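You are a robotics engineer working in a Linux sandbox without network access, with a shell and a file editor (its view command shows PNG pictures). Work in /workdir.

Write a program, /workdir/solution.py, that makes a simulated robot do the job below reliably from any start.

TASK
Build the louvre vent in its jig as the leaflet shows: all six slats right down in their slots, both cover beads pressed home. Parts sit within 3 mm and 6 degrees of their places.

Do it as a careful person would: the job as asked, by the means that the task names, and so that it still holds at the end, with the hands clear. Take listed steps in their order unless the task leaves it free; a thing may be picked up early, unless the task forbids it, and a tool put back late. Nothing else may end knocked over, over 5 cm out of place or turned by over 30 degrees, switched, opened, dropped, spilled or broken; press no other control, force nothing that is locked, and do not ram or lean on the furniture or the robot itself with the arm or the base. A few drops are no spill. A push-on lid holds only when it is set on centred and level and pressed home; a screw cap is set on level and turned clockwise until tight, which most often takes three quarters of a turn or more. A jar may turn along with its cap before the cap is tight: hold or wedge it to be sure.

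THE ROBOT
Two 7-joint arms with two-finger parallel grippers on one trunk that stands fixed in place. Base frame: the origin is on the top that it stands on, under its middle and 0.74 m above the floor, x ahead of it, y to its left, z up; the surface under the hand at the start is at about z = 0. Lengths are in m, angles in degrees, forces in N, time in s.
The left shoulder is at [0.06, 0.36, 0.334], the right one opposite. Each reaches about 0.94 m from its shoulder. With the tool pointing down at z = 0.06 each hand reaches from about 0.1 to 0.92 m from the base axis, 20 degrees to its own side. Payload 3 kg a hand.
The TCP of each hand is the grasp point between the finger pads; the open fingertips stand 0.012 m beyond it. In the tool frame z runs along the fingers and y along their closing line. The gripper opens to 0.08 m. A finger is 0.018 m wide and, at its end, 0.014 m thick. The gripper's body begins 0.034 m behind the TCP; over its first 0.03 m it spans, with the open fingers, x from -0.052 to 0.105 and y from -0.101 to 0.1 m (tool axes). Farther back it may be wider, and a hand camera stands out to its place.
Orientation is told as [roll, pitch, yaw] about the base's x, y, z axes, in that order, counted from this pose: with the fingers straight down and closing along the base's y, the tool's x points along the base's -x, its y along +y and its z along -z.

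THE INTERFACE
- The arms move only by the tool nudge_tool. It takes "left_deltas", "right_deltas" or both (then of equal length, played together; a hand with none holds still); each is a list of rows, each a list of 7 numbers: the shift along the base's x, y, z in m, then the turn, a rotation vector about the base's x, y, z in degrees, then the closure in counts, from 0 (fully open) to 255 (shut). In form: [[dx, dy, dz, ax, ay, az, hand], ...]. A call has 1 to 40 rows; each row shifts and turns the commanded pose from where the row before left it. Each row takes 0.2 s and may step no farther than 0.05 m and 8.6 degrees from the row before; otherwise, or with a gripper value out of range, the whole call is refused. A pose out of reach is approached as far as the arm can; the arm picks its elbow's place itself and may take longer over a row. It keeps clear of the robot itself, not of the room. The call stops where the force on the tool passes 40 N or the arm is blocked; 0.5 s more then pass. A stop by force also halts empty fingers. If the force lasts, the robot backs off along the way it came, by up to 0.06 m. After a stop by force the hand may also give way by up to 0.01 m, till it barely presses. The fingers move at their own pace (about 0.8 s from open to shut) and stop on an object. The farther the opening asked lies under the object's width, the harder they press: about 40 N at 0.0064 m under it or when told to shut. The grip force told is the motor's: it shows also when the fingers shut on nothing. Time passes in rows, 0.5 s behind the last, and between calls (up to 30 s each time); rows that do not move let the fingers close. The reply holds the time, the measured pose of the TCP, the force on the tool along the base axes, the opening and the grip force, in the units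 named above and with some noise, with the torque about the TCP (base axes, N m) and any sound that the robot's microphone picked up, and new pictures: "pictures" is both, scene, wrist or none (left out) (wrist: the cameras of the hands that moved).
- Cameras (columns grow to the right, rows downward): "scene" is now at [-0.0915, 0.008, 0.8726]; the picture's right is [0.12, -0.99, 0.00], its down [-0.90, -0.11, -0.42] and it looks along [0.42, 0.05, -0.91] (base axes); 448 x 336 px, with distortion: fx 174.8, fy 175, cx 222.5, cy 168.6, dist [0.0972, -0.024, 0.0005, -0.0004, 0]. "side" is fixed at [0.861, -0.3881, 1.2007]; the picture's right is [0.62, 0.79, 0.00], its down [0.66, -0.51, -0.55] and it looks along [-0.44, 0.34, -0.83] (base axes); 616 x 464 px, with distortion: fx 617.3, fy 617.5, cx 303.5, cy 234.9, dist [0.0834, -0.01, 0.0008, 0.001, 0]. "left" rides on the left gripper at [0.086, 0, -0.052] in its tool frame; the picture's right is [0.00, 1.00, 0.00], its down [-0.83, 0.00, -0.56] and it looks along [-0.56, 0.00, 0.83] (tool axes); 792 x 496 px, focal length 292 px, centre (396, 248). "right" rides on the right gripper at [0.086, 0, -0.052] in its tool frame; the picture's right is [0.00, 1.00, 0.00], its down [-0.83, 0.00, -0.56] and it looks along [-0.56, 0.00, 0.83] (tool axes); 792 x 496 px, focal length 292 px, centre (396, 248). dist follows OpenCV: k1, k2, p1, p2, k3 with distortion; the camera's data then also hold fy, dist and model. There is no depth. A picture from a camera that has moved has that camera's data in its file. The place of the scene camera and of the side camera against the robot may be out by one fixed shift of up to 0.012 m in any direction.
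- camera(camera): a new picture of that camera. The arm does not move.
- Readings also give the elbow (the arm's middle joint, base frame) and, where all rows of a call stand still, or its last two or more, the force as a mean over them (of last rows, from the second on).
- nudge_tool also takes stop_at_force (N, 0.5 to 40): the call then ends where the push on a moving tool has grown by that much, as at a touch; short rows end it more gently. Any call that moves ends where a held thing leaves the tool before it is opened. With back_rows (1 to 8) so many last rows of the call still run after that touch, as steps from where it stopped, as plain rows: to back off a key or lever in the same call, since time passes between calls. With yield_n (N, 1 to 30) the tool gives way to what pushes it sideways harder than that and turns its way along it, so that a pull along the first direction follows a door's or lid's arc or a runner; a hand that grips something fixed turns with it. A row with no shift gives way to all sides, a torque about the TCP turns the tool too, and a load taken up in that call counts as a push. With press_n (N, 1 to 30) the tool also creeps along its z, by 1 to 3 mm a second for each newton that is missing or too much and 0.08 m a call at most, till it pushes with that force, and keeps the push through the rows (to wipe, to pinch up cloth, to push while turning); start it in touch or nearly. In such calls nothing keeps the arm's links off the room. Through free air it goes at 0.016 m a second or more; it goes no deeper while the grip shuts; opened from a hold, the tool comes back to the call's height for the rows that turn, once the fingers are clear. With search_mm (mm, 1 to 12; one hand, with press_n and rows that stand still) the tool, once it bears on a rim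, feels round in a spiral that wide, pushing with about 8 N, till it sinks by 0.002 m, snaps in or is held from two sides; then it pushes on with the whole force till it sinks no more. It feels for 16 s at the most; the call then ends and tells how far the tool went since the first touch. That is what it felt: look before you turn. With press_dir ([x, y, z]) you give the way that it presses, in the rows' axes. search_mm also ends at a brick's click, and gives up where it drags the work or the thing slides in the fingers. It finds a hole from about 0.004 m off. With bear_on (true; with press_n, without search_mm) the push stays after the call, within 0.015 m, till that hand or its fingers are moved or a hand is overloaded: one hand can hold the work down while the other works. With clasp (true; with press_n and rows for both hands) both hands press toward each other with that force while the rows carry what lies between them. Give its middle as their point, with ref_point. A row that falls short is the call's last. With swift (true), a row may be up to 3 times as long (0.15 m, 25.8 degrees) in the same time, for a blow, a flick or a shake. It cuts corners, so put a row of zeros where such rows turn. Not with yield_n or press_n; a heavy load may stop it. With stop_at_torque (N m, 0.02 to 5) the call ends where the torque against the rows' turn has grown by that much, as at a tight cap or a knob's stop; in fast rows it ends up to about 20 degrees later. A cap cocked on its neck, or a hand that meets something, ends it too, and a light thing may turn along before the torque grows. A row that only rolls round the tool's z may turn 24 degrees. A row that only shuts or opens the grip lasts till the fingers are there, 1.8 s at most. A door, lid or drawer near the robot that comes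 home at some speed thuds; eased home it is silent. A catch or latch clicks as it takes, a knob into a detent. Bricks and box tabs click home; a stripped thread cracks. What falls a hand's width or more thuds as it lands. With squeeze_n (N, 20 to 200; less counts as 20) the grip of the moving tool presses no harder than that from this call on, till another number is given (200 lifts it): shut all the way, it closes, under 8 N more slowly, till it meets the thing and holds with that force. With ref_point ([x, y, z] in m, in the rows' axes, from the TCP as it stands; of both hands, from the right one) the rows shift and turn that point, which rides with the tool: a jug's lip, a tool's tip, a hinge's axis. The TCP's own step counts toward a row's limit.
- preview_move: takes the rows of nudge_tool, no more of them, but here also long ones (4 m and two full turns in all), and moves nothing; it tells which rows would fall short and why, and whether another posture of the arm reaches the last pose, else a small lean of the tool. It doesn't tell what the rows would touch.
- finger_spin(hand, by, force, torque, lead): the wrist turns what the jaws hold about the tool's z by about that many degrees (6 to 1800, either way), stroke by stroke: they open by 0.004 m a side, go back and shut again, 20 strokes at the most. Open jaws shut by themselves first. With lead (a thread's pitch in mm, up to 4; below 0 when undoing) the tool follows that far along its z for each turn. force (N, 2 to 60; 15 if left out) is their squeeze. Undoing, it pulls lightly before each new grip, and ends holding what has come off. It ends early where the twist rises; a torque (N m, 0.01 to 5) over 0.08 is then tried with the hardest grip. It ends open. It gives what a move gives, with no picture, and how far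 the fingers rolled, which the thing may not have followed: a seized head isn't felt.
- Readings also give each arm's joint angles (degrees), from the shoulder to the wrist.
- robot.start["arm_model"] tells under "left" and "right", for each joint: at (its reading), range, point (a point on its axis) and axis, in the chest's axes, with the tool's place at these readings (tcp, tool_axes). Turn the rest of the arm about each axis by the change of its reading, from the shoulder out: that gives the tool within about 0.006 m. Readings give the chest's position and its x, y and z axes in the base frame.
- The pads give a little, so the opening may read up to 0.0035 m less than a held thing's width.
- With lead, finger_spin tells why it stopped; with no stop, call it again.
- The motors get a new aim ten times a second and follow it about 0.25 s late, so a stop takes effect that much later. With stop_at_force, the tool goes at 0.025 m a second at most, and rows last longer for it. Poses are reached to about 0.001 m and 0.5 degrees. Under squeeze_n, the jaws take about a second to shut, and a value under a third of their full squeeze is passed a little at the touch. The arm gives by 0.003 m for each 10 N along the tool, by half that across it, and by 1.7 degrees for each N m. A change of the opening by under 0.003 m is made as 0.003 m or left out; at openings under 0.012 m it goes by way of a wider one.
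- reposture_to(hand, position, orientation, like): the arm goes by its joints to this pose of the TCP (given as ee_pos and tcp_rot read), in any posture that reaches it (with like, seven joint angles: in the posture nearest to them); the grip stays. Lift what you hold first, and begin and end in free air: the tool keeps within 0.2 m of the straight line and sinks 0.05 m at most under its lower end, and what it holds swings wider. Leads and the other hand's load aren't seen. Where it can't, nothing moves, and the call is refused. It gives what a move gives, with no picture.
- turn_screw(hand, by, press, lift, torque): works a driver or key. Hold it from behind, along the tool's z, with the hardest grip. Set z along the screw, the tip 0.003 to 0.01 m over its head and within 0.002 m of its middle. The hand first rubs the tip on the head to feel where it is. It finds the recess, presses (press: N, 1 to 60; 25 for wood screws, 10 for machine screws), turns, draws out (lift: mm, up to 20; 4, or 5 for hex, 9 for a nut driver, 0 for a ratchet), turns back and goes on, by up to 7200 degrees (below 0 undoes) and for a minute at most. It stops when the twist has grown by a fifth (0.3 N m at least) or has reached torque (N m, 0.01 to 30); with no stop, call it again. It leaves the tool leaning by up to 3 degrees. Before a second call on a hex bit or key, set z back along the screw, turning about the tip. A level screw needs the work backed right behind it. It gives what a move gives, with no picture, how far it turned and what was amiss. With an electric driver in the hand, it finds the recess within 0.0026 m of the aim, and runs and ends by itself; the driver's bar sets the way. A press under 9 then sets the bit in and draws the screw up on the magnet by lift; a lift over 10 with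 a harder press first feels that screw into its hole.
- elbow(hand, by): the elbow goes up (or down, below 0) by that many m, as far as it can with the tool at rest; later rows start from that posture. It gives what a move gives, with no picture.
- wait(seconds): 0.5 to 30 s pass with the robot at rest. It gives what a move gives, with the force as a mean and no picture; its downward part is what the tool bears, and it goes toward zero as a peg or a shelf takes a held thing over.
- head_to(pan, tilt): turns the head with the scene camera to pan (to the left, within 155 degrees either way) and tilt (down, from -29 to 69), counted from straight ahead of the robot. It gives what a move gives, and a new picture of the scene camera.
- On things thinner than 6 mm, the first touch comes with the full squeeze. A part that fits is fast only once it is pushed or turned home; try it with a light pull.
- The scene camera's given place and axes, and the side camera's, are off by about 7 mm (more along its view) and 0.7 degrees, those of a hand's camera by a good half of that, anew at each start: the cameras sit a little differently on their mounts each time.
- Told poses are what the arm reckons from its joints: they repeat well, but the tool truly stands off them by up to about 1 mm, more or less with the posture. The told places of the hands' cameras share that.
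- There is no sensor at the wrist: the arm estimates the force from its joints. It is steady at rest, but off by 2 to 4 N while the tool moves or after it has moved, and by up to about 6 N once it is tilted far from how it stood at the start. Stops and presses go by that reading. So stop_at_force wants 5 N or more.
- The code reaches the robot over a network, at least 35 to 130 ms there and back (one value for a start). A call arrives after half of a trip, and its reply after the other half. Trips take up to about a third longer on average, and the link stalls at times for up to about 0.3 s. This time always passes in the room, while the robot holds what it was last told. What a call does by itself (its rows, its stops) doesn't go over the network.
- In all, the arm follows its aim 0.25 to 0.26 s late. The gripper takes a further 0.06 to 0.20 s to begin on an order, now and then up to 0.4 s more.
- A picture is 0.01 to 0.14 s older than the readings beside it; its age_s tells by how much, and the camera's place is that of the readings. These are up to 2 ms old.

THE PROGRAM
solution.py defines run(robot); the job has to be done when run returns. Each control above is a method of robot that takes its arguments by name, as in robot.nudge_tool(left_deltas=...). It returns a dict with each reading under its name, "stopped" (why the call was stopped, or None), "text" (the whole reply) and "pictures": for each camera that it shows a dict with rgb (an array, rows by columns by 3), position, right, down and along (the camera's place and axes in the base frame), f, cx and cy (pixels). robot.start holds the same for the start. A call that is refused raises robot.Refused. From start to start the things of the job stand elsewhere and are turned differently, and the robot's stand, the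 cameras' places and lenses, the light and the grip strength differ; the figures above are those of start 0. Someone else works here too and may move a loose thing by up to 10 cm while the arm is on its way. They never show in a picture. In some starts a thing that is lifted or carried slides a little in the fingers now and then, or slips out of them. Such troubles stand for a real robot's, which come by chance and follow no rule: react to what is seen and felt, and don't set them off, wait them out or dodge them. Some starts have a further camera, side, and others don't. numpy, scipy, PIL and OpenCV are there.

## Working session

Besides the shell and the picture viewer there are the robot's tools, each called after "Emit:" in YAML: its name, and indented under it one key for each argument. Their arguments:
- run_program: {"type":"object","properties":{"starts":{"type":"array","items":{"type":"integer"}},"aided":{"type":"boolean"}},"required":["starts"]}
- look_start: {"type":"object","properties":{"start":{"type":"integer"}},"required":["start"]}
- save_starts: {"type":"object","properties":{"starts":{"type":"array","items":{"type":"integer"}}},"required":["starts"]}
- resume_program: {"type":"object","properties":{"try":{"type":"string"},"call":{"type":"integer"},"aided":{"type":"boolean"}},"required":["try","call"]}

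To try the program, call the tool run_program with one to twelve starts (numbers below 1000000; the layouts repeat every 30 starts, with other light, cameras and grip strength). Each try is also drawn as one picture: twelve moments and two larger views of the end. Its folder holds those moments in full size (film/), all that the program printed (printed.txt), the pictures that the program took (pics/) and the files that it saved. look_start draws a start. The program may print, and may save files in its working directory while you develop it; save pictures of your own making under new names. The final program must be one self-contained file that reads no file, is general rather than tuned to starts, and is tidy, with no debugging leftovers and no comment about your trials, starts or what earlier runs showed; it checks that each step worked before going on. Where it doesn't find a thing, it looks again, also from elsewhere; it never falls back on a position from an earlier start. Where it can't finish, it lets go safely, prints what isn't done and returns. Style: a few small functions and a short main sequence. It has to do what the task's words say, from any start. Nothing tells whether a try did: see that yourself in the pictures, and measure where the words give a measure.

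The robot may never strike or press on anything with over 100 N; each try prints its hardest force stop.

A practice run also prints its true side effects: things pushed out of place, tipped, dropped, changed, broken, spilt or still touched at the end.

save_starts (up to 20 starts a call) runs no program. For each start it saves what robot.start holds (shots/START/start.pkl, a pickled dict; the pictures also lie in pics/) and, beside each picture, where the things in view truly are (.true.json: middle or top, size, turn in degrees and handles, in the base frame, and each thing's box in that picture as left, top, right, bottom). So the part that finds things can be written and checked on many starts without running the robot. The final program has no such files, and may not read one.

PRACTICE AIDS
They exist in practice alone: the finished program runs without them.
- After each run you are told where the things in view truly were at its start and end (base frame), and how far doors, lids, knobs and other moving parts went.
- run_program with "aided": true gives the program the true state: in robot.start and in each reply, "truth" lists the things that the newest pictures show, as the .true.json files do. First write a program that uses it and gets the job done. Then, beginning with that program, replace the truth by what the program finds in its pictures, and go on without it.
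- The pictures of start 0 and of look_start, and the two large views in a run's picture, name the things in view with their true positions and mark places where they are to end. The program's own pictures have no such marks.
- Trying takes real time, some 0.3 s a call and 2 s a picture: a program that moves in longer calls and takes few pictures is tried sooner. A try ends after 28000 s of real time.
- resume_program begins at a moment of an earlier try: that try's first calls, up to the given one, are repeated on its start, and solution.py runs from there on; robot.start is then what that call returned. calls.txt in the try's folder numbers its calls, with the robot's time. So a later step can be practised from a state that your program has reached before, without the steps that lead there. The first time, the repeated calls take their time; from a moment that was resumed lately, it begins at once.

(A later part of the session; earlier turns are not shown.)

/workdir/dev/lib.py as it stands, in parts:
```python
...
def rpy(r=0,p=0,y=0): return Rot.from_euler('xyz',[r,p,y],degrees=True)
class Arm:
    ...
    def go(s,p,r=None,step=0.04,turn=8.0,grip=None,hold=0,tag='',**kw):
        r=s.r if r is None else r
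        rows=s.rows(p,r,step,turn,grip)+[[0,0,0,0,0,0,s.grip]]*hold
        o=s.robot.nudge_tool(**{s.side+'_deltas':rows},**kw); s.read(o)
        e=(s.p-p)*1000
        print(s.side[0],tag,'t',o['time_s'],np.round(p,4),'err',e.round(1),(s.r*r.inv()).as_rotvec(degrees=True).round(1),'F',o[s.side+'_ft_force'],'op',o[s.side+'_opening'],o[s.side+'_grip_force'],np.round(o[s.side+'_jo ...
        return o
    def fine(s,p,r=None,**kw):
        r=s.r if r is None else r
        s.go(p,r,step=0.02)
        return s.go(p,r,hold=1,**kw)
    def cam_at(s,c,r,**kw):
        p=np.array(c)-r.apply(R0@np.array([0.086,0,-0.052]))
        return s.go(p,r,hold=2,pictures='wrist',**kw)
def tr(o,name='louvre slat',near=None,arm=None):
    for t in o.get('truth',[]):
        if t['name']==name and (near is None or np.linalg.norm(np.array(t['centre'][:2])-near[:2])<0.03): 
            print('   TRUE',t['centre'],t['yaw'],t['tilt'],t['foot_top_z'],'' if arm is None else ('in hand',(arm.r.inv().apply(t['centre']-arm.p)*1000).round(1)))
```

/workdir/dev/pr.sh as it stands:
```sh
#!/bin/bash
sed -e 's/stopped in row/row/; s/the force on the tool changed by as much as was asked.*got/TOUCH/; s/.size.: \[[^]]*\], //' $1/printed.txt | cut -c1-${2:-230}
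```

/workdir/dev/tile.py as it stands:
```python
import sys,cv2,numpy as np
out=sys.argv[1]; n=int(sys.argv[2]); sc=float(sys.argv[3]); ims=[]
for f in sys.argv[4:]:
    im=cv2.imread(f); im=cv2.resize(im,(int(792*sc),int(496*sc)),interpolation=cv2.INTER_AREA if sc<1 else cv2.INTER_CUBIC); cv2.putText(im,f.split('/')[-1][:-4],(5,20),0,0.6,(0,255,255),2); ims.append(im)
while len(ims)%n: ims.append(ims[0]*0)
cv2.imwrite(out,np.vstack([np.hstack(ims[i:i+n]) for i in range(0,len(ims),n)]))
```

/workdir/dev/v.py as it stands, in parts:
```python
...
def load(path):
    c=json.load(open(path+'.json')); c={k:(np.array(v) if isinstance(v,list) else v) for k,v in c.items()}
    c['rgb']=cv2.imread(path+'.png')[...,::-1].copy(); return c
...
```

```bash
cd /workdir; dev/pr.sh runs/007_start1 | grep -v TRUE | sed -n '3,8p;42,62p' | cut -c1-170; cat > dev/kin.py <<'E'
import numpy as np,pickle
from scipy.spatial.transform import Rotation as Rot
from scipy.optimize import least_squares
np.set_printoptions(suppress=True,linewidth=200,precision=3)
S=pickle.load(open('/workdir/shots/1/start.pkl','rb'))
R0=np.diag([-1.,1.,-1.])
def fk(side,q):
    m=S['arm_model'][side]; R=np.eye(3); t=np.array([0,0,.334]); pts=[]
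    for a,p,d in zip(m['axis'],m['point'],np.radians(np.array(q)-m['at'])):
        p=np.array(p); pts.append(R@p+t)
        r=Rot.from_rotvec(np.array(a)*d).as_matrix(); t=t+R@(p-r@p); R=R@r
    return R@m['tcp']+t, R@np.array(m['tool_axes']).T@R0, np.array(pts)
def ik(side,p,r,q0,fix=None):
    lo,hi=np.array(S['arm_model'][side]['range']).T
    def f(q):
        a,b,_=fk(side,q); return np.r_[(a-p)*1000,Rot.from_matrix(b@r.as_matrix().T).as_rotvec(degrees=True)*5,(q-q0)*0.002, [] if fix is None else [(q[fix[0]]-fix[1])]]
    s=least_squares(f,np.clip(q0,lo+1,hi-1),bounds=(lo,hi)); return s.x,np.linalg.norm(s.fun[:6])
if __name__=='__main__':
    for q in ([-46,-50,106,129,37,67,32],[-54,-24,99,171,78,25,-31],[-67,-36,128,120,14,66,51],[-20,-12,41,166,20,24,3]):
        p,R,pts=fk('left',q); print(q,p,'elbow',pts[3],'wrist',pts[5])
    for tgt in ([.31,.265,.067],[.31,.365,.067],[.31,.365,.12],[.31,.415,.067]):
      print(tgt)
      for sg in (1,-1):
        q=np.array([-54*sg,-24,99*sg,171,78*sg,25,-31*sg])
        for q5 in (30,45,60,75,90,105):
            q,e=ik('left',np.array(tgt),Rot.identity(),q,(4,sg*q5)); pts=fk('left',q)[2]
            print('  ',q.round(),round(e,1),'elbow',pts[3],'wrist',pts[5])
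E
cd dev; python3 kin.py
```

```text
r  t 6.7 [0.4  0.02 0.33] err [0.4 1.3 0.5] [-0.2  0.1  0. ] F [0.3, -1.9, 0.4] op 0.0801 0.0 [ 15  -7  32 126   4  61  45]   
r  t 8.6 [0.3522 0.02   0.3088] err [ 0.6 -0.6  0.5] [ 0.2  0.  -0. ] F [1.6, -2.9, 2.0] op 0.0801 0.1 [ 14   5  30 116  21  85  38]   
r  t 10.6 [0.3522 0.02   0.1288] err [ 0.1 -0.3 -0.6] [0.2 0.  0.1] F [-0.7, -2.3, 1.3] op 0.0801 0.0 [ 18  22  28 124  15  62  35]   
r  t 13.3 [0.33 0.02 0.16] err [ 0.1 -0.5  0.1] [ 0.  -0.  -0.3] F [2.2, -0.5, -0.1] op 0.0801 0.0 [ 23  14  34 129 -14  60  -4]   
r  t 16.5 [ 0.31 -0.01  0.14] err [ 0.  -0.5  0.5] [-0.3 -0.1  0.2] F [-0.5, 0.4, 0.9] op 0.0801 0.1 [ 18   1  40 153  96  16 -35]   
r  t 18.1 [ 0.39  -0.175  0.13 ] err [ 0.2 -1.  -0.5] [ 0.2 -0.2  0. ] F [0.1, 1.1, 1.0] op 0.0234 0.0 [ -3  -5  34 160   7  24  24]   
r pre t 68.6 [ 0.31   -0.011   0.0991] err [-0.7 -0.5  0.8] [-0.2 -0.3 -0.3] F [-0.5, -1.2, 1.3] op 0.0049 37.7 [-40 -47 100 154 114  57 -28]   
r in t 72.6 [0.31   0.0001 0.0876] err [-0.3  0.2  0.1] [-0.1  0.1  0.1] F [-0.2, -0.9, 0.6] op 0.0049 38.1 [-43 -48 104 152 116  57 -28]   
r  t 73.7 [0.3097 0.0003 0.0877] err [0. 0. 0.] [0. 0. 0.] F [-1.2, -0.7, 1.3] op 0.0206 0.1 [-43 -48 104 152 116  57 -28]   
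r off t 75.3 [ 0.3097 -0.0156  0.1131] err [-0.6  0.4  0.2] [0. 0. 0.] F [0.6, -0.2, 0.4] op 0.0206 0.1 [-37 -46  96 155 112  57 -27]   
r  t 76.1 [ 0.3091 -0.0152  0.1333] err [ 0.1 -0.3 -0.8] [0. 0. 0.] F [0.4, -1.1, -0.4] op 0.0206 0.1 [-34 -45  92 156 108  57 -25]   
r  t 77.2 [ 0.4    -0.0155  0.2   ] err [0.6 0.  0.7] [-0.1  0.1  0.1] F [-1.7, -0.2, 0.7] op 0.0206 0.0 [-46 -44  84 145  92  64 -21]   
r  t 80.0 [ 0.42 -0.42  0.3 ] err [ 0.1 -0.6  0.3] [ 0.7 -0.1  0.1] F [0.0, 0.9, 0.8] op 0.0206 0.1 [-67 -50  52 151  41  71 -43]   
l  t 82.9 [0.4  0.02 0.33] err [0.3 0.4 1. ] [ 0.1  0.1 -0. ] F [-0.4, 0.8, -0.9] op 0.0801 0.0 [ 14 -13  29 131   7  60  39]   
l  t 84.9 [0.3522 0.02   0.3088] err [ 0.6 -0.4 -0.4] [ 0.   0.1 -0.1] F [1.6, 0.0, 1.3] op 0.0801 0.0 [ 14   0  26 121  21  86  33]   
l  t 86.8 [0.3522 0.02   0.1288] err [-0.1  0.2  0.2] [ 0.   0.1 -0.1] F [1.1, -0.6, 0.3] op 0.0801 0.1 [ 17  18  25 129  17  62  31]   
l  t 89.6 [0.33 0.02 0.16] err [-0.2  0.5 -0.5] [-0.2 -0.2  0.2] F [1.3, -0.4, 0.0] op 0.0801 0.1 [ 22   8  32 136 -11  57  -8]   
l  t 92.6 [ 0.31 -0.01  0.14] err [-0.2  0.5  0.3] [-0.1 -0.   0.1] F [0.7, -0.5, 0.0] op 0.0801 0.0 [ 37  18  25 126 -23  70  77]   
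l  t 94.4 [0.39  0.215 0.13 ] err [0.1 0.5 0. ] [-0.1 -0.1 -0.2] F [-0.2, -1.3, 0.7] op 0.0238 0.1 [ 18  -7   6 164   2  23  22]   
l  t 96.3 [0.31  0.215 0.11 ] err [ 0.  -1.1  0. ] [-0.  -0.1 -0.1] F [0.3, 0.1, 1.0] op 0.0238 0.1 [-11 -18  55 174  42  22   3]   
l  t 98.4 [0.31  0.215 0.067] err [-0.3  0.1  0. ] [0.  0.  0.4] F [0.3, 0.2, 1.0] op 0.0238 0.2 [-47 -36 101 167  82  35 -24]   
l  t 99.4 [0.31  0.215 0.067] err [-0.4 -0.   0.1] [ 0.   0.  -0.1] F [0.2, 0.1, 1.0] op 0.0238 0.2 [-47 -35 101 167  82  35 -24]   
l grip t 100.5 [0.3096 0.215  0.0671] err [0. 0. 0.] [0. 0. 0.] F [0.2, 0.1, 1.0] op 0.0049 38.2 [-47 -35 101 167  82  35 -24]   
l lifted t 102.1 [0.31  0.215 0.125] err [0.4 0.6 0.4] [0. 0. 0.] F [0.1, -0.4, -0.8] op 0.0049 37.8 [-28 -43  77 170  68  46 -14]   
l  t 104.9 [ 0.31   -0.04    0.1291] err [ 0.  11.5 -0.6] [-1.6  0.2  0. ] F [0.9, 0.7, -0.1] op 0.0049 37.4 [-59 -37 119 124  18  66  46]   SHORT
l  t 106.2 [ 0.31   -0.04    0.0991] err [-0.3  0.3 -0.2] [0.3 0.  0. ] F [0.3, -0.2, 0.5] op 0.0049 38.2 [-68 -37 130 121  14  65  51]   
l pre t 107.1 [ 0.31   -0.04    0.0991] err [-0.3  0.5 -0.1] [-0.2  0.2  0. ] F [0.1, -0.5, 0.3] op 0.0049 38.0 [-68 -37 130 121  14  64  51]   
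[-46, -50, 106, 129, 37, 67, 32] [ 0.306 -0.012  0.125] elbow [-0.061  0.12   0.52 ] wrist [ 0.232 -0.061  0.332]
[-54, -24, 99, 171, 78, 25, -31] [0.305 0.266 0.066] elbow [0.043 0.199 0.618] wrist [0.232 0.221 0.274]
[-67, -36, 128, 120, 14, 66, 51] [ 0.312 -0.046  0.114] elbow [0.031 0.126 0.56 ] wrist [ 0.257 -0.095  0.327]
[-20, -12, 41, 166, 20, 24, 3] [0.391 0.265 0.132] elbow [0.074 0.308 0.656] wrist [0.302 0.27  0.338]
[0.31, 0.265, 0.067]
   [-75.  -4. 107. 174.  35.   7.  -3.] 11.2 elbow [0.124 0.294 0.647] wrist [0.235 0.255 0.273]
   [-65.  -6. 100. 174.  48.   8. -12.] 4.3 elbow [0.113 0.283 0.647] wrist [0.228 0.246 0.273]
   [-60.  -9.  99. 173.  60.  11. -20.] 0.0 elbow [0.098 0.264 0.644] wrist [0.227 0.235 0.274]
   [-56. -20. 100. 171.  75.  21. -30.] 0.0 elbow [0.059 0.213 0.626] wrist [0.234 0.221 0.274]
   [-48. -48.  99. 170.  90.  47. -35.] 0.0 elbow [-0.04   0.124  0.537] wrist [0.237 0.215 0.274]
   [-39. -89. 105. 171. 105.  87. -30.] 0.0 elbow [-0.138  0.101  0.317] wrist [0.234 0.221 0.274]
   [ 117.   -4. -107.  174.  -35.    7.   45.] 11.1 elbow [0.152 0.367 0.647] wrist [0.26  0.322 0.273]
   [ 106.   -6. -100.  174.  -48.    8.   53.] 4.2 elbow [0.151 0.382 0.647] wrist [0.262 0.334 0.273]
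   [101.  -9. -99. 173. -60.  11.  62.] 0.0 elbow [0.153 0.407 0.644] wrist [0.268 0.343 0.274]
   [  98.  -20. -100.  171.  -75.   21.   71.] 0.0 elbow [0.157 0.47  0.626] wrist [0.282 0.348 0.274]
   [ 90. -48. -99. 170. -90.  47.  76.] 0.0 elbow [0.142 0.603 0.536] wrist [0.289 0.35  0.274]
   [  80.  -89. -105.  171. -105.   87.   71.] 0.0 elbow [0.084 0.685 0.316] wrist [0.282 0.348 0.274]
[0.31, 0.365, 0.067]
   [-97.  -6. 109. 174.  42.   9. -30.] 21.8 elbow [0.144 0.312 0.646] wrist [0.259 0.322 0.271]
   [-87.  -8. 103. 174.  55.  10. -38.] 14.0 elbow [0.137 0.296 0.645] wrist [0.257 0.311 0.271]
   [-79. -10.  99. 174.  65.  12. -45.] 6.5 elbow [0.127 0.277 0.643] wrist [0.255 0.303 0.272]
   [-73. -17.  95. 174.  75.  17. -51.] 0.0 elbow [0.109 0.242 0.635] wrist [0.255 0.296 0.274]
   [-67. -43.  98. 173.  90.  42. -56.] 0.0 elbow [0.049 0.122 0.558] wrist [0.261 0.292 0.274]
   [-57. -85. 106. 174. 105.  83. -51.] 0.0 elbow [-0.045  0.051  0.339] wrist [0.255 0.296 0.274]
   [  95.   -6. -109.  174.  -42.    8.   27.] 21.7 elbow [0.142 0.411 0.646] wrist [0.257 0.406 0.271]
   [  85.   -8. -103.  174.  -55.    9.   36.] 13.9 elbow [0.135 0.427 0.645] wrist [0.255 0.417 0.271]
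   [ 77. -10. -99. 174. -65.  12.  43.] 6.4 elbow [0.124 0.446 0.643] wrist [0.253 0.425 0.272]
   [ 70. -17. -95. 174. -75.  17.  49.] 0.0 elbow [0.104 0.48  0.635] wrist [0.252 0.431 0.274]
   [ 65. -43. -98. 173. -90.  43.  54.] 0.0 elbow [0.039 0.598 0.557] wrist [0.258 0.436 0.274]
   [  55.  -85. -106.  174. -105.   84.   49.] 0.0 elbow [-0.057  0.665  0.338] wrist [0.252 0.431 0.274]
[0.31, 0.365, 0.12]
   [-44. -26.  57. 174.  45.  32. -30.] 28.1 elbow [0.037 0.242 0.638] wrist [0.269 0.321 0.331]
   [-50. -34.  68. 174.  58.  38. -38.] 20.9 elbow [0.021 0.196 0.614] wrist [0.267 0.311 0.33 ]
   [-54. -44.  76. 174.  68.  47. -44.] 14.4 elbow [0.002 0.147 0.574] wrist [0.265 0.304 0.329]
   [-56. -60.  83. 174.  79.  62. -49.] 9.1 elbow [-0.022  0.09   0.499] wrist [0.263 0.299 0.328]
   [-57. -87.  91. 174.  90.  87. -51.] 6.6 elbow [-0.042  0.05   0.35 ] wrist [0.263 0.297 0.328]
   [-57. -99.  95. 174.  96.  99. -51.] 7.7 elbow [-0.042  0.055  0.277] wrist [0.263 0.297 0.325]
   [ 41. -26. -57. 174. -45.  32.  28.] 28.1 elbow [0.032 0.477 0.638] wrist [0.267 0.407 0.331]
   [ 47. -34. -68. 174. -58.  38.  36.] 20.8 elbow [0.015 0.522 0.614] wrist [0.265 0.417 0.33 ]
   [ 51. -44. -76. 174. -68.  47.  42.] 14.3 elbow [-0.006  0.571  0.574] wrist [0.262 0.424 0.329]
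   [ 54. -60. -83. 174. -79.  62.  47.] 9.0 elbow [-0.033  0.626  0.499] wrist [0.261 0.429 0.328]
   [ 55. -87. -91. 174. -90.  87.  49.] 6.5 elbow [-0.054  0.666  0.35 ] wrist [0.26  0.431 0.328]
   [ 54. -99. -95. 174. -96.  99.  48.] 7.6 elbow [-0.055  0.661  0.277] wrist [0.26  0.431 0.325]
[0.31, 0.415, 0.067]
   [-108.   -5.  109.  174.   40.    8.  -39.] 18.3 elbow [0.151 0.333 0.647] wrist [0.263 0.364 0.271]
   [-98.  -7. 102. 174.  52.   9. -48.] 10.8 elbow [0.148 0.316 0.646] wrist [0.263 0.352 0.272]
   [-90. -10.  97. 174.  63.  11. -55.] 3.4 elbow [0.142 0.297 0.644] wrist [0.263 0.344 0.273]
   [-86. -18.  97. 173.  75.  18. -63.] 0.0 elbow [0.134 0.248 0.632] wrist [0.27  0.337 0.274]
   [-80. -45.  99. 172.  90.  44. -68.] 0.0 elbow [0.099 0.118 0.55 ] wrist [0.276 0.334 0.274]
   [-70. -87. 106. 173. 105.  85. -63.] 0.0 elbow [0.024 0.035 0.331] wrist [0.27  0.337 0.274]
   [  84.   -5. -109.  174.  -40.    8.   15.] 18.2 elbow [0.132 0.422 0.647] wrist [0.246 0.442 0.271]
   [  73.   -7. -102.  174.  -52.    9.   23.] 10.7 elbow [0.121 0.436 0.646] wrist [0.241 0.452 0.272]
   [ 65. -10. -97. 174. -62.  11.  30.] 3.3 elbow [0.108 0.451 0.644] wrist [0.237 0.46  0.273]
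   [ 61. -18. -97. 173. -75.  18.  38.] 0.0 elbow [0.08  0.493 0.632] wrist [0.241 0.469 0.274]
   [ 55. -45. -99. 172. -90.  44.  43.] 0.0 elbow [-0.006  0.596  0.55 ] wrist [0.245 0.475 0.274]
   [  45.  -87. -106.  173. -105.   85.   38.] 0.0 elbow [-0.109  0.64   0.33 ] wrist [0.241 0.469 0.274]
```

```bash
cd /workdir; cat dev/lib.py > solution.py; cat >> solution.py <<'E'
def run(robot):
    L=Arm(robot,'left'); R=Arm(robot,'right')
    b=[t['centre'] for t in robot.start['truth'] if t['name']=='cover bead']
    fx,fy=b[0][0],(b[0][1]+b[1][1])/2
    L.go([0.45,0.42,0.35]); R.go([0.45,-0.42,0.35])
    P=rpy(0,17,0)
    def park(A,sg):
        A.go([0.36,A.p[1],0.2]); A.go([0.42,sg*0.42,0.3],P)
    for A,sg,ks in ((R,-1,(0,1,2)),(L,1,(3,4,5))):
        A.go([0.40,fy,0.33],P,grip=0)
        A.cam_at([fx,fy,0.40],rpy(0,34,0))
        A.cam_at([fx,fy,0.22],rpy(0,34,0))
        A.go([fx+0.02,fy,0.16],rpy(0,20,-sg*70),hold=2,pictures='wrist')
        A.go([fx,fy-0.03,0.14],rpy(30,0,0)*P,hold=2,pictures='wrist')
        for j,k in enumerate(ks):
            sy=fy+sg*(0.195+0.05*j); th=31
            A.go([fx,sy,0.13],P,grip=180,hold=1,pictures='wrist')
            A.fine([fx,sy,0.066],P)
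            o=A.go(A.p,grip=255,pictures='wrist',tag='grip'); tr(o,near=A.p,arm=A)
            o=A.go([fx,sy,0.125],step=0.02,hold=2,pictures='wrist',tag='lifted'); tr(o,near=A.p,arm=A)
            t=np.radians(th); u=np.array([0,np.sin(t),-np.cos(t)]); n=np.array([0,np.cos(t),np.sin(t)]); d=np.array([0,1,-1])/2**.5
            tip=np.array([fx,fy+0.0567-0.029*k+0.00467,0.056])
            l=0.0015+(0.0066-0.006*np.cos(np.radians(45-th)))/np.sin(np.radians(45-th))
            end=tip-0.003*n+l*u-0.043*u
            pre=end-0.016*d+np.array([0,1,1])/2**.5*0.0003
            r=rpy(th,0,0)*P
            A.go(pre+[0,0,0.03],r)
            o=A.fine(pre,r,pictures='wrist',tag='pre'); tr(o,near=tip,arm=A)
            if np.linalg.norm(A.p-pre)>0.004: return
            o=A.go(end,r,step=0.001,stop_at_force=6,tag='in')
            o=A.go(A.p,grip=190)
            o=A.go(A.p-0.03*u,step=0.01,hold=2,pictures='wrist',tag='off'); tr(o,near=tip)
            A.go(A.p+[0,0,0.02])
        park(A,sg)
    for A,sg in ((L,1),(R,-1)):
        by=fy+sg*0.37; pit=rpy(0,25,0)
        A.go([0.36,by,0.2],pit,grip=80)
        A.go([fx-0.02,by,0.11],pit,hold=1,pictures='wrist')
        A.fine([fx-0.02,by,0.0457],pit)
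        o=A.go(A.p,grip=255,pictures='wrist',tag='grip'); tr(o,'cover bead',near=A.p,arm=A)
        o=A.go([fx-0.02,by,0.11],step=0.02,hold=2,pictures='wrist',tag='lifted'); tr(o,'cover bead',near=A.p,arm=A)
        r=rpy(0,25,-sg*90); c=np.array([fx+sg*0.074,fy,0.056])
        end=c+[0,sg*0.02,0.0457-0.033]
        A.go([fx,fy+sg*0.1,0.13],pit)
        A.go(end+[0,0,0.05],r)
        o=A.fine(end+[0,0,0.016],r,pictures='wrist',tag='pre'); tr(o,'cover bead',near=c,arm=A)
        if np.linalg.norm(A.p-end)>0.02: return
        o=A.go(end+[0,0,0.003],r,step=0.001,stop_at_force=12,pictures='wrist',tag='in'); tr(o,'cover bead',near=c,arm=A)
        o=A.go(A.p,grip=100)
        o=A.go(A.p+[0,0,0.04],hold=2,pictures='wrist',tag='off'); tr(o,'cover bead',near=c)
        r=rpy(0,0,-sg*90)
        for dy in (0.07,-0.07):
            A.go(c+[0,dy,0.04],r,grip=255,hold=2)
            o=A.go(c+[0,dy,0.010],r,step=0.001,stop_at_force=28,pictures='wrist',tag='press'); tr(o,'cover bead')
            A.go(c+[0,dy,0.04],r)
        A.go(A.p+[0,0,0.08])
        A.go([fx+0.03,fy,0.2],P)
        A.cam_at([fx,fy,0.22],rpy(0,34,0))
        park(A,sg)
E
```

```text
(no output)
```

Emit:
run_program:
  starts: [1]
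  aided: true

```text
start 1: the program ran to its end; ended at 248 s after 136 calls; force stops 1, the hardest at 40 N; side effects: none; picture: runs/008_start1/film.png
truly, at the start (base frame, m): louvre slat middle [0.31, 0.215, 0.043], turned -90.0 degrees; louvre slat middle [0.31, 0.265, 0.043], turned -90.0 degrees; louvre slat middle [0.31, 0.315, 0.043], turned -90.0 degrees; louvre slat middle [0.31, -0.175, 0.043], turned -90.0 degrees; louvre slat middle [0.31, -0.225, 0.043], turned -90.0 degrees; louvre slat middle [0.31, -0.275, 0.043], turned -90.0 degrees; cover bead middle [0.31, -0.35, 0.033], turned 0.0 degrees; cover bead middle [0.31, 0.39, 0.033], turned 0.0 degrees; louvre vent leaflet middle [0.559, -0.038, 0.133], turned -90.0 degrees
truly, at the end (base frame, m): louvre slat middle [0.31, 0.007, 0.039], turned -90.0 degrees; louvre slat middle [0.31, -0.022, 0.039], turned -90.0 degrees; louvre slat middle [0.309, -0.051, 0.039], turned -90.0 degrees; louvre slat middle [0.31, 0.094, 0.039], turned -90.0 degrees; louvre slat middle [0.31, 0.065, 0.039], turned -90.0 degrees; louvre slat middle [0.31, 0.036, 0.039], turned -90.0 degrees; cover bead middle [0.236, 0.02, 0.057], turned 90.0 degrees; cover bead middle [0.384, 0.02, 0.057], turned -90.0 degrees; blue buffing cloth middle [0.301, 0.555, 0.018], its own corners [[0.192, 0.526, 0.001], [0.3, 0.552, 0.001], [0.421, 0.622, 0.001], [0.324, 0.491, 0.001]], 26% lying open
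  0.1] F [2.2, -0.4, 2.1] op 0.0294 38.2 [ 24  23  41 138 -32  53   1]   
   TRUE [0.236, 0.02, 0.058] 90.0 0 [0.048, 0.068] ('in hand', array([23.8, -0.5, -3.8]))
r  t 219.7 [ 0.2355 -0.      0.0715] err [ 0.  -0.1  0. ] [0. 0. 0.] F [2.1, -0.2, 1.9] op 0.0483 0.1 [ 24  23  41 138 -32  53   1]   
r off t 220.8 [ 0.2355 -0.0001  0.1115] err [ 0.1 -0.2 -0.3] [ 0.   0.  -0.1] F [1.2, 0.5, 0.0] op 0.0483 0.2 [ 21  16  46 139 -25  57  -4]   
   TRUE [0.236, 0.02, 0.058] 90.0 0 [0.048, 0.068] 
r  t 222.6 [0.236 0.09  0.096] err [-0.7  0.4  0.6] [0.2 0.4 0. ] F [0.5, -0.6, 0.9] op 0.0 29.8 [ 22  21  43 139 -30  28   0]   
r press t 228.6 [0.236 0.09  0.066] err [-0.2  0.8 13.3] [-0.1  0.   0. ] F [1.0, -0.7, 0.8] op 0.0 29.3 [ 25  24  39 138 -34  27   3] stopped in row 27 (right hand): the force on the tool changed by as much as was asked; the commanded pose now lies on the row's line, as far along as the tool got  
   TRUE [0.236, 0.02, 0.057] 90.0 0 [0.047, 0.067] 
   TRUE [0.384, 0.02, 0.057] -90.0 0 [0.047, 0.067] 
r  t 229.3 [0.236 0.09  0.096] err [ 0.3 -1.   0. ] [-0.  -0.1  0. ] F [1.2, -0.7, 0.8] op 0.0 29.7 [ 22  21  42 139 -31  28   0]   
r  t 231.1 [ 0.236 -0.05   0.096] err [-0.2  0.6  0.1] [-0.1  0.   0. ] F [1.0, -0.2, 0.6] op 0.0 28.7 [  2   0  58 164  -2  16 -28]   
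r press t 235.4 [ 0.236 -0.05   0.066] err [-0.1  1.2 13.5] [0. 0. 0.] F [0.1, -0.7, 0.6] op 0.0 0.0 [  6   7  49 162 -22  14 -14] stopped in row 19 (right hand): the force on the tool passed its limit at 40 N (the readings are from after the stop); the commanded pose is now the measured one  
   TRUE [0.236, 0.02, 0.057] 90.0 0 [0.047, 0.067] 
   TRUE [0.384, 0.02, 0.057] -90.0 0 [0.047, 0.067] 
r  t 236.2 [ 0.236 -0.05   0.096] err [ 0.1 -0.5  0.1] [ 0.1 -0.   0. ] F [0.0, 1.0, -0.1] op 0.0 0.1 [  0   0  60 164  -1  16 -29]   
r  t 238.1 [ 0.2361 -0.0505  0.1761] err [ 0.8 -0.2 -0.9] [-0.1  0.   0. ] F [-0.3, -0.3, 0.8] op 0.0 0.0 [ 16 -23  50 162  30  37 -51]   
r  t 241.1 [0.34 0.02 0.2 ] err [0.8 0.5 0.7] [0.  0.2 0. ] F [-0.6, -1.4, 1.1] op 0.0 0.0 [ -8   8  58 133   8  54  45]   
r  t 243.4 [0.3522 0.02   0.1288] err [-2.   0.1  0.2] [ 0.2 -0.3  0.1] F [-0.2, -2.7, 0.8] op 0.0 0.0 [ -5  30  51 125   1  59  46]   
r  t 244.4 [0.36   0.0201 0.2   ] err [ 0.4 -0.3  0.1] [ 0.  -0.1 -0.1] F [-0.6, -2.7, 0.6] op 0.0 0.1 [-10  22  56 122   6  69  44]   
r  t 247.5 [ 0.42 -0.42  0.3 ] err [ 0.4  0.5 -0.4] [-0.1  0.3 -0.2] F [0.4, -1.4, 0.4] op 0.0 0.1 [-41 -22  31 142   7  75 -16]
```

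```bash
cd /workdir; dev/pr.sh runs/008_start1 170 | grep -A1 -E '^. (pre|in|grip|lifted|press) |SHORT' | grep -v '^--' | tail -42; ls runs/008_start1/pics | grep png | tr '\n' ' '
```

```text
l in t 103.5 [ 0.31   -0.0279  0.0873] err [ 0.2 -0.4  0.7] [ 0.1 -0.1  0. ] F [0.7, -1.8, 0.2] op 0.0049 37.8 [ 37  30  21 117 -11  71  71]   
l  t 104.5 [ 0.3102 -0.0283  0.088 ] err [0. 0. 0.] [0. 0. 0.] F [0.7, -1.7, 0.4] op 0.0199 0.0 [ 37  30  21 117 -11  71  71]   
l grip t 112.7 [0.3104 0.2651 0.0666] err [-0.7  0.3 -0.5] [-0.4  0.2  0. ] F [0.8, -1.0, 0.7] op 0.0049 38.4 [ 14   0   6 168  13  28   8]   
   TRUE [0.309, 0.265, 0.043] -90.0 0 [0.023, 0.063] ('in hand', array([  6.1,  -0.3, -22.3]))
l lifted t 114.3 [0.31  0.265 0.125] err [ 0.  -0.2 -0.5] [0. 0. 0.] F [0.1, -0.9, -0.6] op 0.0049 37.8 [ 14 -14   5 169  10  42  10]   
   TRUE [0.31, 0.265, 0.102] -90.0 0 [0.082, 0.122] ('in hand', array([  6.6,   0.3, -21.5]))
l pre t 118.6 [ 0.31   -0.068   0.0988] err [ 0.1 -0.2  0.5] [ 0.2  0.  -0.1] F [1.7, -0.8, 0.4] op 0.0049 37.9 [ 39  34  23 109 -11  76  73]   
   TRUE [0.31, -0.057, 0.08] -90.0 31 [0.061, 0.099] ('in hand', array([  6.4,  -0.4, -21.4]))
l in t 122.6 [ 0.31   -0.0569  0.0873] err [-0.1  0.6  0.8] [-0.4  0.2 -0.1] F [0.8, -2.5, 0.6] op 0.0049 37.9 [ 38  33  22 112 -11  73  72]   
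l  t 123.5 [ 0.3099 -0.0563  0.0881] err [0. 0. 0.] [0. 0. 0.] F [1.0, -1.8, 1.4] op 0.0199 0.1 [ 38  33  22 112 -11  73  72]   
l grip t 132.3 [0.311  0.3149 0.0659] err [-0.1  0.   0. ] [-0.   0.1  0. ] F [0.7, -0.6, 0.9] op 0.0049 38.0 [  9  -1   1 170   7  28   4]   
   TRUE [0.31, 0.315, 0.043] -90.0 1 [0.023, 0.063] ('in hand', array([  5.9,   0.2, -22.1]))
l lifted t 133.9 [0.31  0.315 0.125] err [-0.4  0.1  0.3] [0. 0. 0.] F [1.2, -0.8, -1.7] op 0.0049 38.2 [  8 -16   1 171   5  42   5]   
   TRUE [0.309, 0.315, 0.102] -90.0 1 [0.082, 0.122] ('in hand', array([  6.3,  -0. , -22.4]))
l pre t 138.8 [ 0.31   -0.097   0.0988] err [-0.5 -0.1  0.5] [ 0.4 -0.2 -0. ] F [1.1, -0.9, -0.5] op 0.0049 37.7 [ 41  37  23 102 -12  79  74]   
   TRUE [0.308, -0.085, 0.08] -90.0 32 [0.061, 0.098] ('in hand', array([  5.2,   0.3, -22.2]))
l in t 142.7 [ 0.31   -0.0859  0.0873] err [-0.1  0.2 -0.2] [-0.1  0.1 -0. ] F [1.1, -1.8, 1.4] op 0.0049 38.1 [ 40  37  23 105 -12  76  74]   
l  t 143.7 [ 0.3099 -0.0857  0.0871] err [ 0.   0.  -0.1] [0. 0. 0.] F [1.1, -2.2, 1.0] op 0.0199 0.1 [ 40  37  23 105 -12  76  74]   
l grip t 156.9 [0.2899 0.39   0.0459] err [0.1 0.  0. ] [0. 0. 0.] F [1.3, -0.9, -0.1] op 0.0294 37.7 [  3   5  -9 168  -3  32  -3]   
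   TRUE [0.31, 0.39, 0.033] 0.0 0 [0.023, 0.043] ('in hand', array([23.6,  0. , -3.2]))
l lifted t 158.7 [0.29 0.39 0.11] err [-0.7 -0.1 -0.1] [-0.  -0.2  0. ] F [1.1, -1.0, -0.6] op 0.0294 37.4 [  3 -12 -10 170  -6  47  -1]   
   TRUE [0.309, 0.39, 0.097] 0.0 0 [0.087, 0.108] ('in hand', array([23.3,  0.1, -3.4]))
l pre t 165.8 [0.384  0.04   0.0847] err [-0.1 -0.   0.2] [ 0.1  0.1 -0.1] F [0.1, -0.2, 0.4] op 0.0294 38.3 [ 36  20  13 131 -26  52 -20]   
   TRUE [0.384, 0.02, 0.072] -90.0 0 [0.062, 0.082] ('in hand', array([23.6,  0.1, -3.2]))
l in t 169.2 [0.384  0.04   0.0717] err [ 0.1 -0.   0.6] [-0.   0.1  0. ] F [-0.7, -0.2, 0.8] op 0.0294 38.4 [ 36  22  12 131 -27  51 -20]   
   TRUE [0.384, 0.02, 0.06] -90.0 0 [0.049, 0.07] ('in hand', array([23.3, -0.1, -2.7]))
l press t 179.8 [0.384 0.09  0.066] err [ 0.6 -1.1 13.5] [-0.1  0.1  0.1] F [-0.6, -0.6, -0.4] op 0.0 25.5 [ 23  12  15 151  -9  18 -43] row 28 (left hand): TOUCH  
   TRUE [0.31, -0.35, 0.033] 0.0 0 [0.023, 0.043] 
l press t 188.8 [ 0.384 -0.05   0.066] err [ 1.5 -0.4 13.3] [-0.   0.1  0. ] F [0.3, -0.9, 1.5] op 0.0 26.0 [ 34  23  16 132 -14  27 -28] row 29 (left hand): TOUCH  
   TRUE [0.31, -0.35, 0.033] 0.0 0 [0.023, 0.043] 
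r grip t 206.6 [ 0.2899 -0.3503  0.0463] err [ 0.   0.  -0.1] [-0.4  0.2  0.1] F [0.1, -1.9, 0.8] op 0.0294 38.4 [-16   5  16 168  -2  32   3]   
   TRUE [0.31, -0.35, 0.033] 0.0 0 [0.023, 0.043] ('in hand', array([23.8,  0.3, -3.4]))
r lifted t 208.4 [ 0.29 -0.35  0.11] err [ 0.3  0.6 -0.1] [ 0.   0.  -0.1] F [0.4, -1.8, -0.2] op 0.0294 38.2 [-14 -12  17 169   6  47  -3]   
   TRUE [0.31, -0.349, 0.097] 0.0 0 [0.087, 0.107] ('in hand', array([23.3,  0.4, -3.3]))
r pre t 215.4 [0.236  0.     0.0847] err [-0.6  0.3 -0.4] [-0.   0.   0.1] F [2.4, -0.3, 1.5] op 0.0294 38.2 [ 23  21  43 138 -30  54   0]   
   TRUE [0.236, 0.02, 0.071] 90.0 0 [0.061, 0.081] ('in hand', array([23.5, -0.6, -3.7]))
r in t 218.5 [0.236  0.     0.0717] err [-0.5 -0.  -0.2] [ 0.  -0.1  0.1] F [2.2, -0.4, 2.1] op 0.0294 38.2 [ 24  23  41 138 -32  53   1]   
   TRUE [0.236, 0.02, 0.058] 90.0 0 [0.048, 0.068] ('in hand', array([23.8, -0.5, -3.8]))
r press t 228.6 [0.236 0.09  0.066] err [-0.2  0.8 13.3] [-0.1  0.   0. ] F [1.0, -0.7, 0.8] op 0.0 29.3 [ 25  24  39 138 -34  27   3] row 27 (right hand): TOUCH  
   TRUE [0.236, 0.02, 0.057] 90.0 0 [0.047, 0.067] 
r press t 235.4 [ 0.236 -0.05   0.066] err [-0.1  1.2 13.5] [0. 0. 0.] F [0.1, -0.7, 0.6] op 0.0 0.0 [  6   7  49 162 -22  14 -14] row 19 (right hand): the force on the t
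   TRUE [0.236, 0.02, 0.057] 90.0 0 [0.047, 0.067] 
000_left.png 000_right.png 000_scene.png 000_side.png 005_right.png 006_right.png 007_right.png 009_right.png 010_right.png 014_right.png 015_right.png 019_right.png 023_right.png 025_right.png 029_right.png 030_right.png 034_right.png 038_right.png 040_right.png 044_right.png 045_right.png 049_right.png 053_right.png 059_left.png 061_left.png 062_left.png 063_left.png 065_left.png 068_left.png 070_left.png 073_left.png 077_left.png 080_left.png 083_left.png 085_left.png 088_left.png 092_left.png 094_left.png 098_left.png 099_left.png 103_left.png 106_left.png 112_left.png 116_left.png 117_left.png 122_left.png 123_left.png 125_left.png 128_left.png 131_left.png 136_left.png 141_right.png 144_right.png 145_right.png 150_right.png 151_right.png 153_right.png 156_right.png 159_right.png 164_right.png 
```

View /workdir/runs/008_start1/film.png

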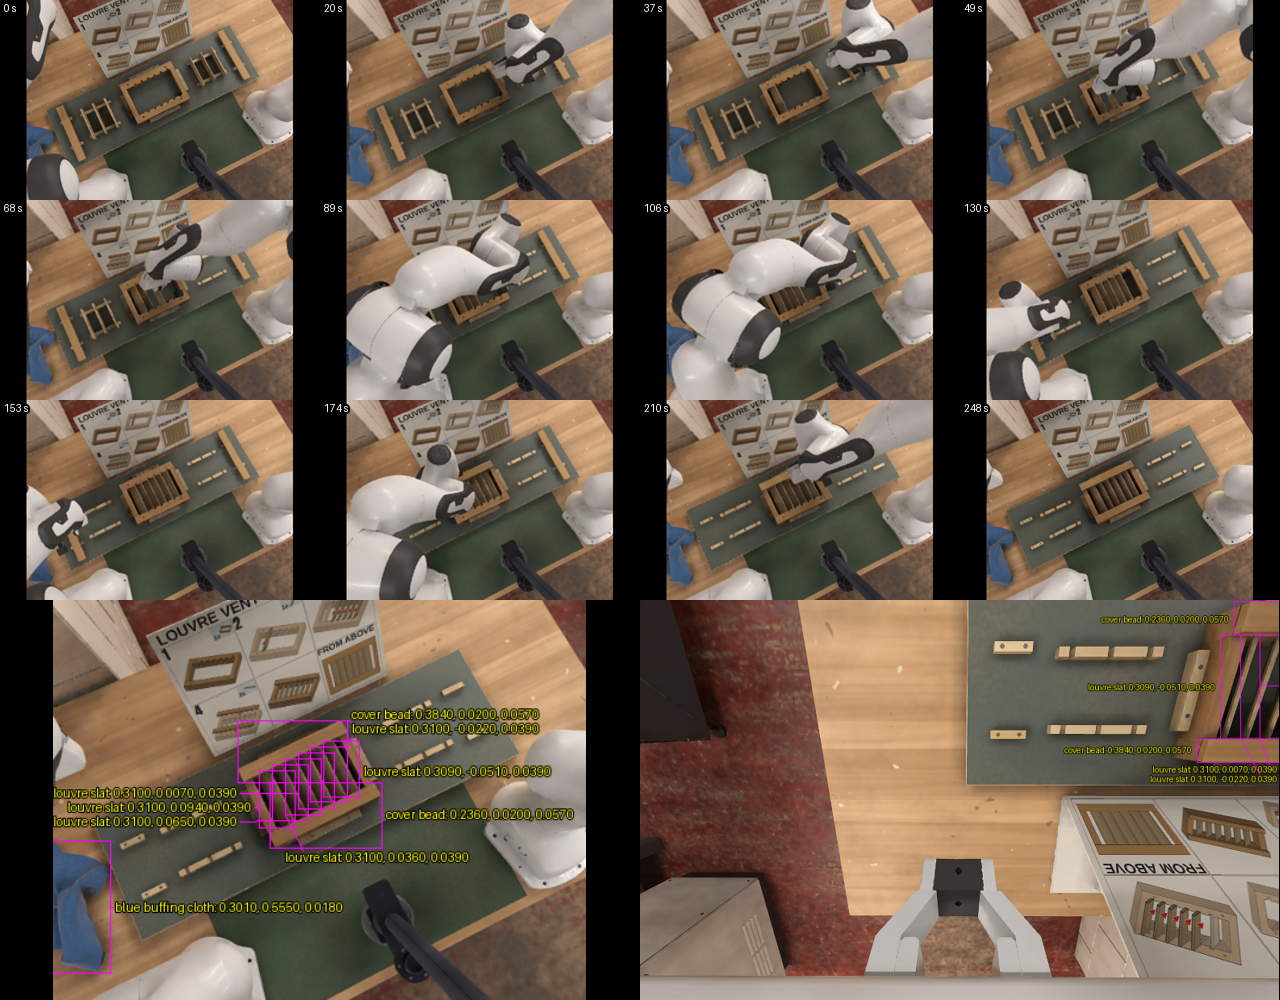

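```bash
cd /workdir; python3 dev/tile.py dev/t.png 2 1 runs/008_start1/pics/{112,117,122,128}_left.png runs/008_start1/pics/{164,025}_right.png runs/008_start1/pics/{099,103}_left.png
```

```text
(no output)
```

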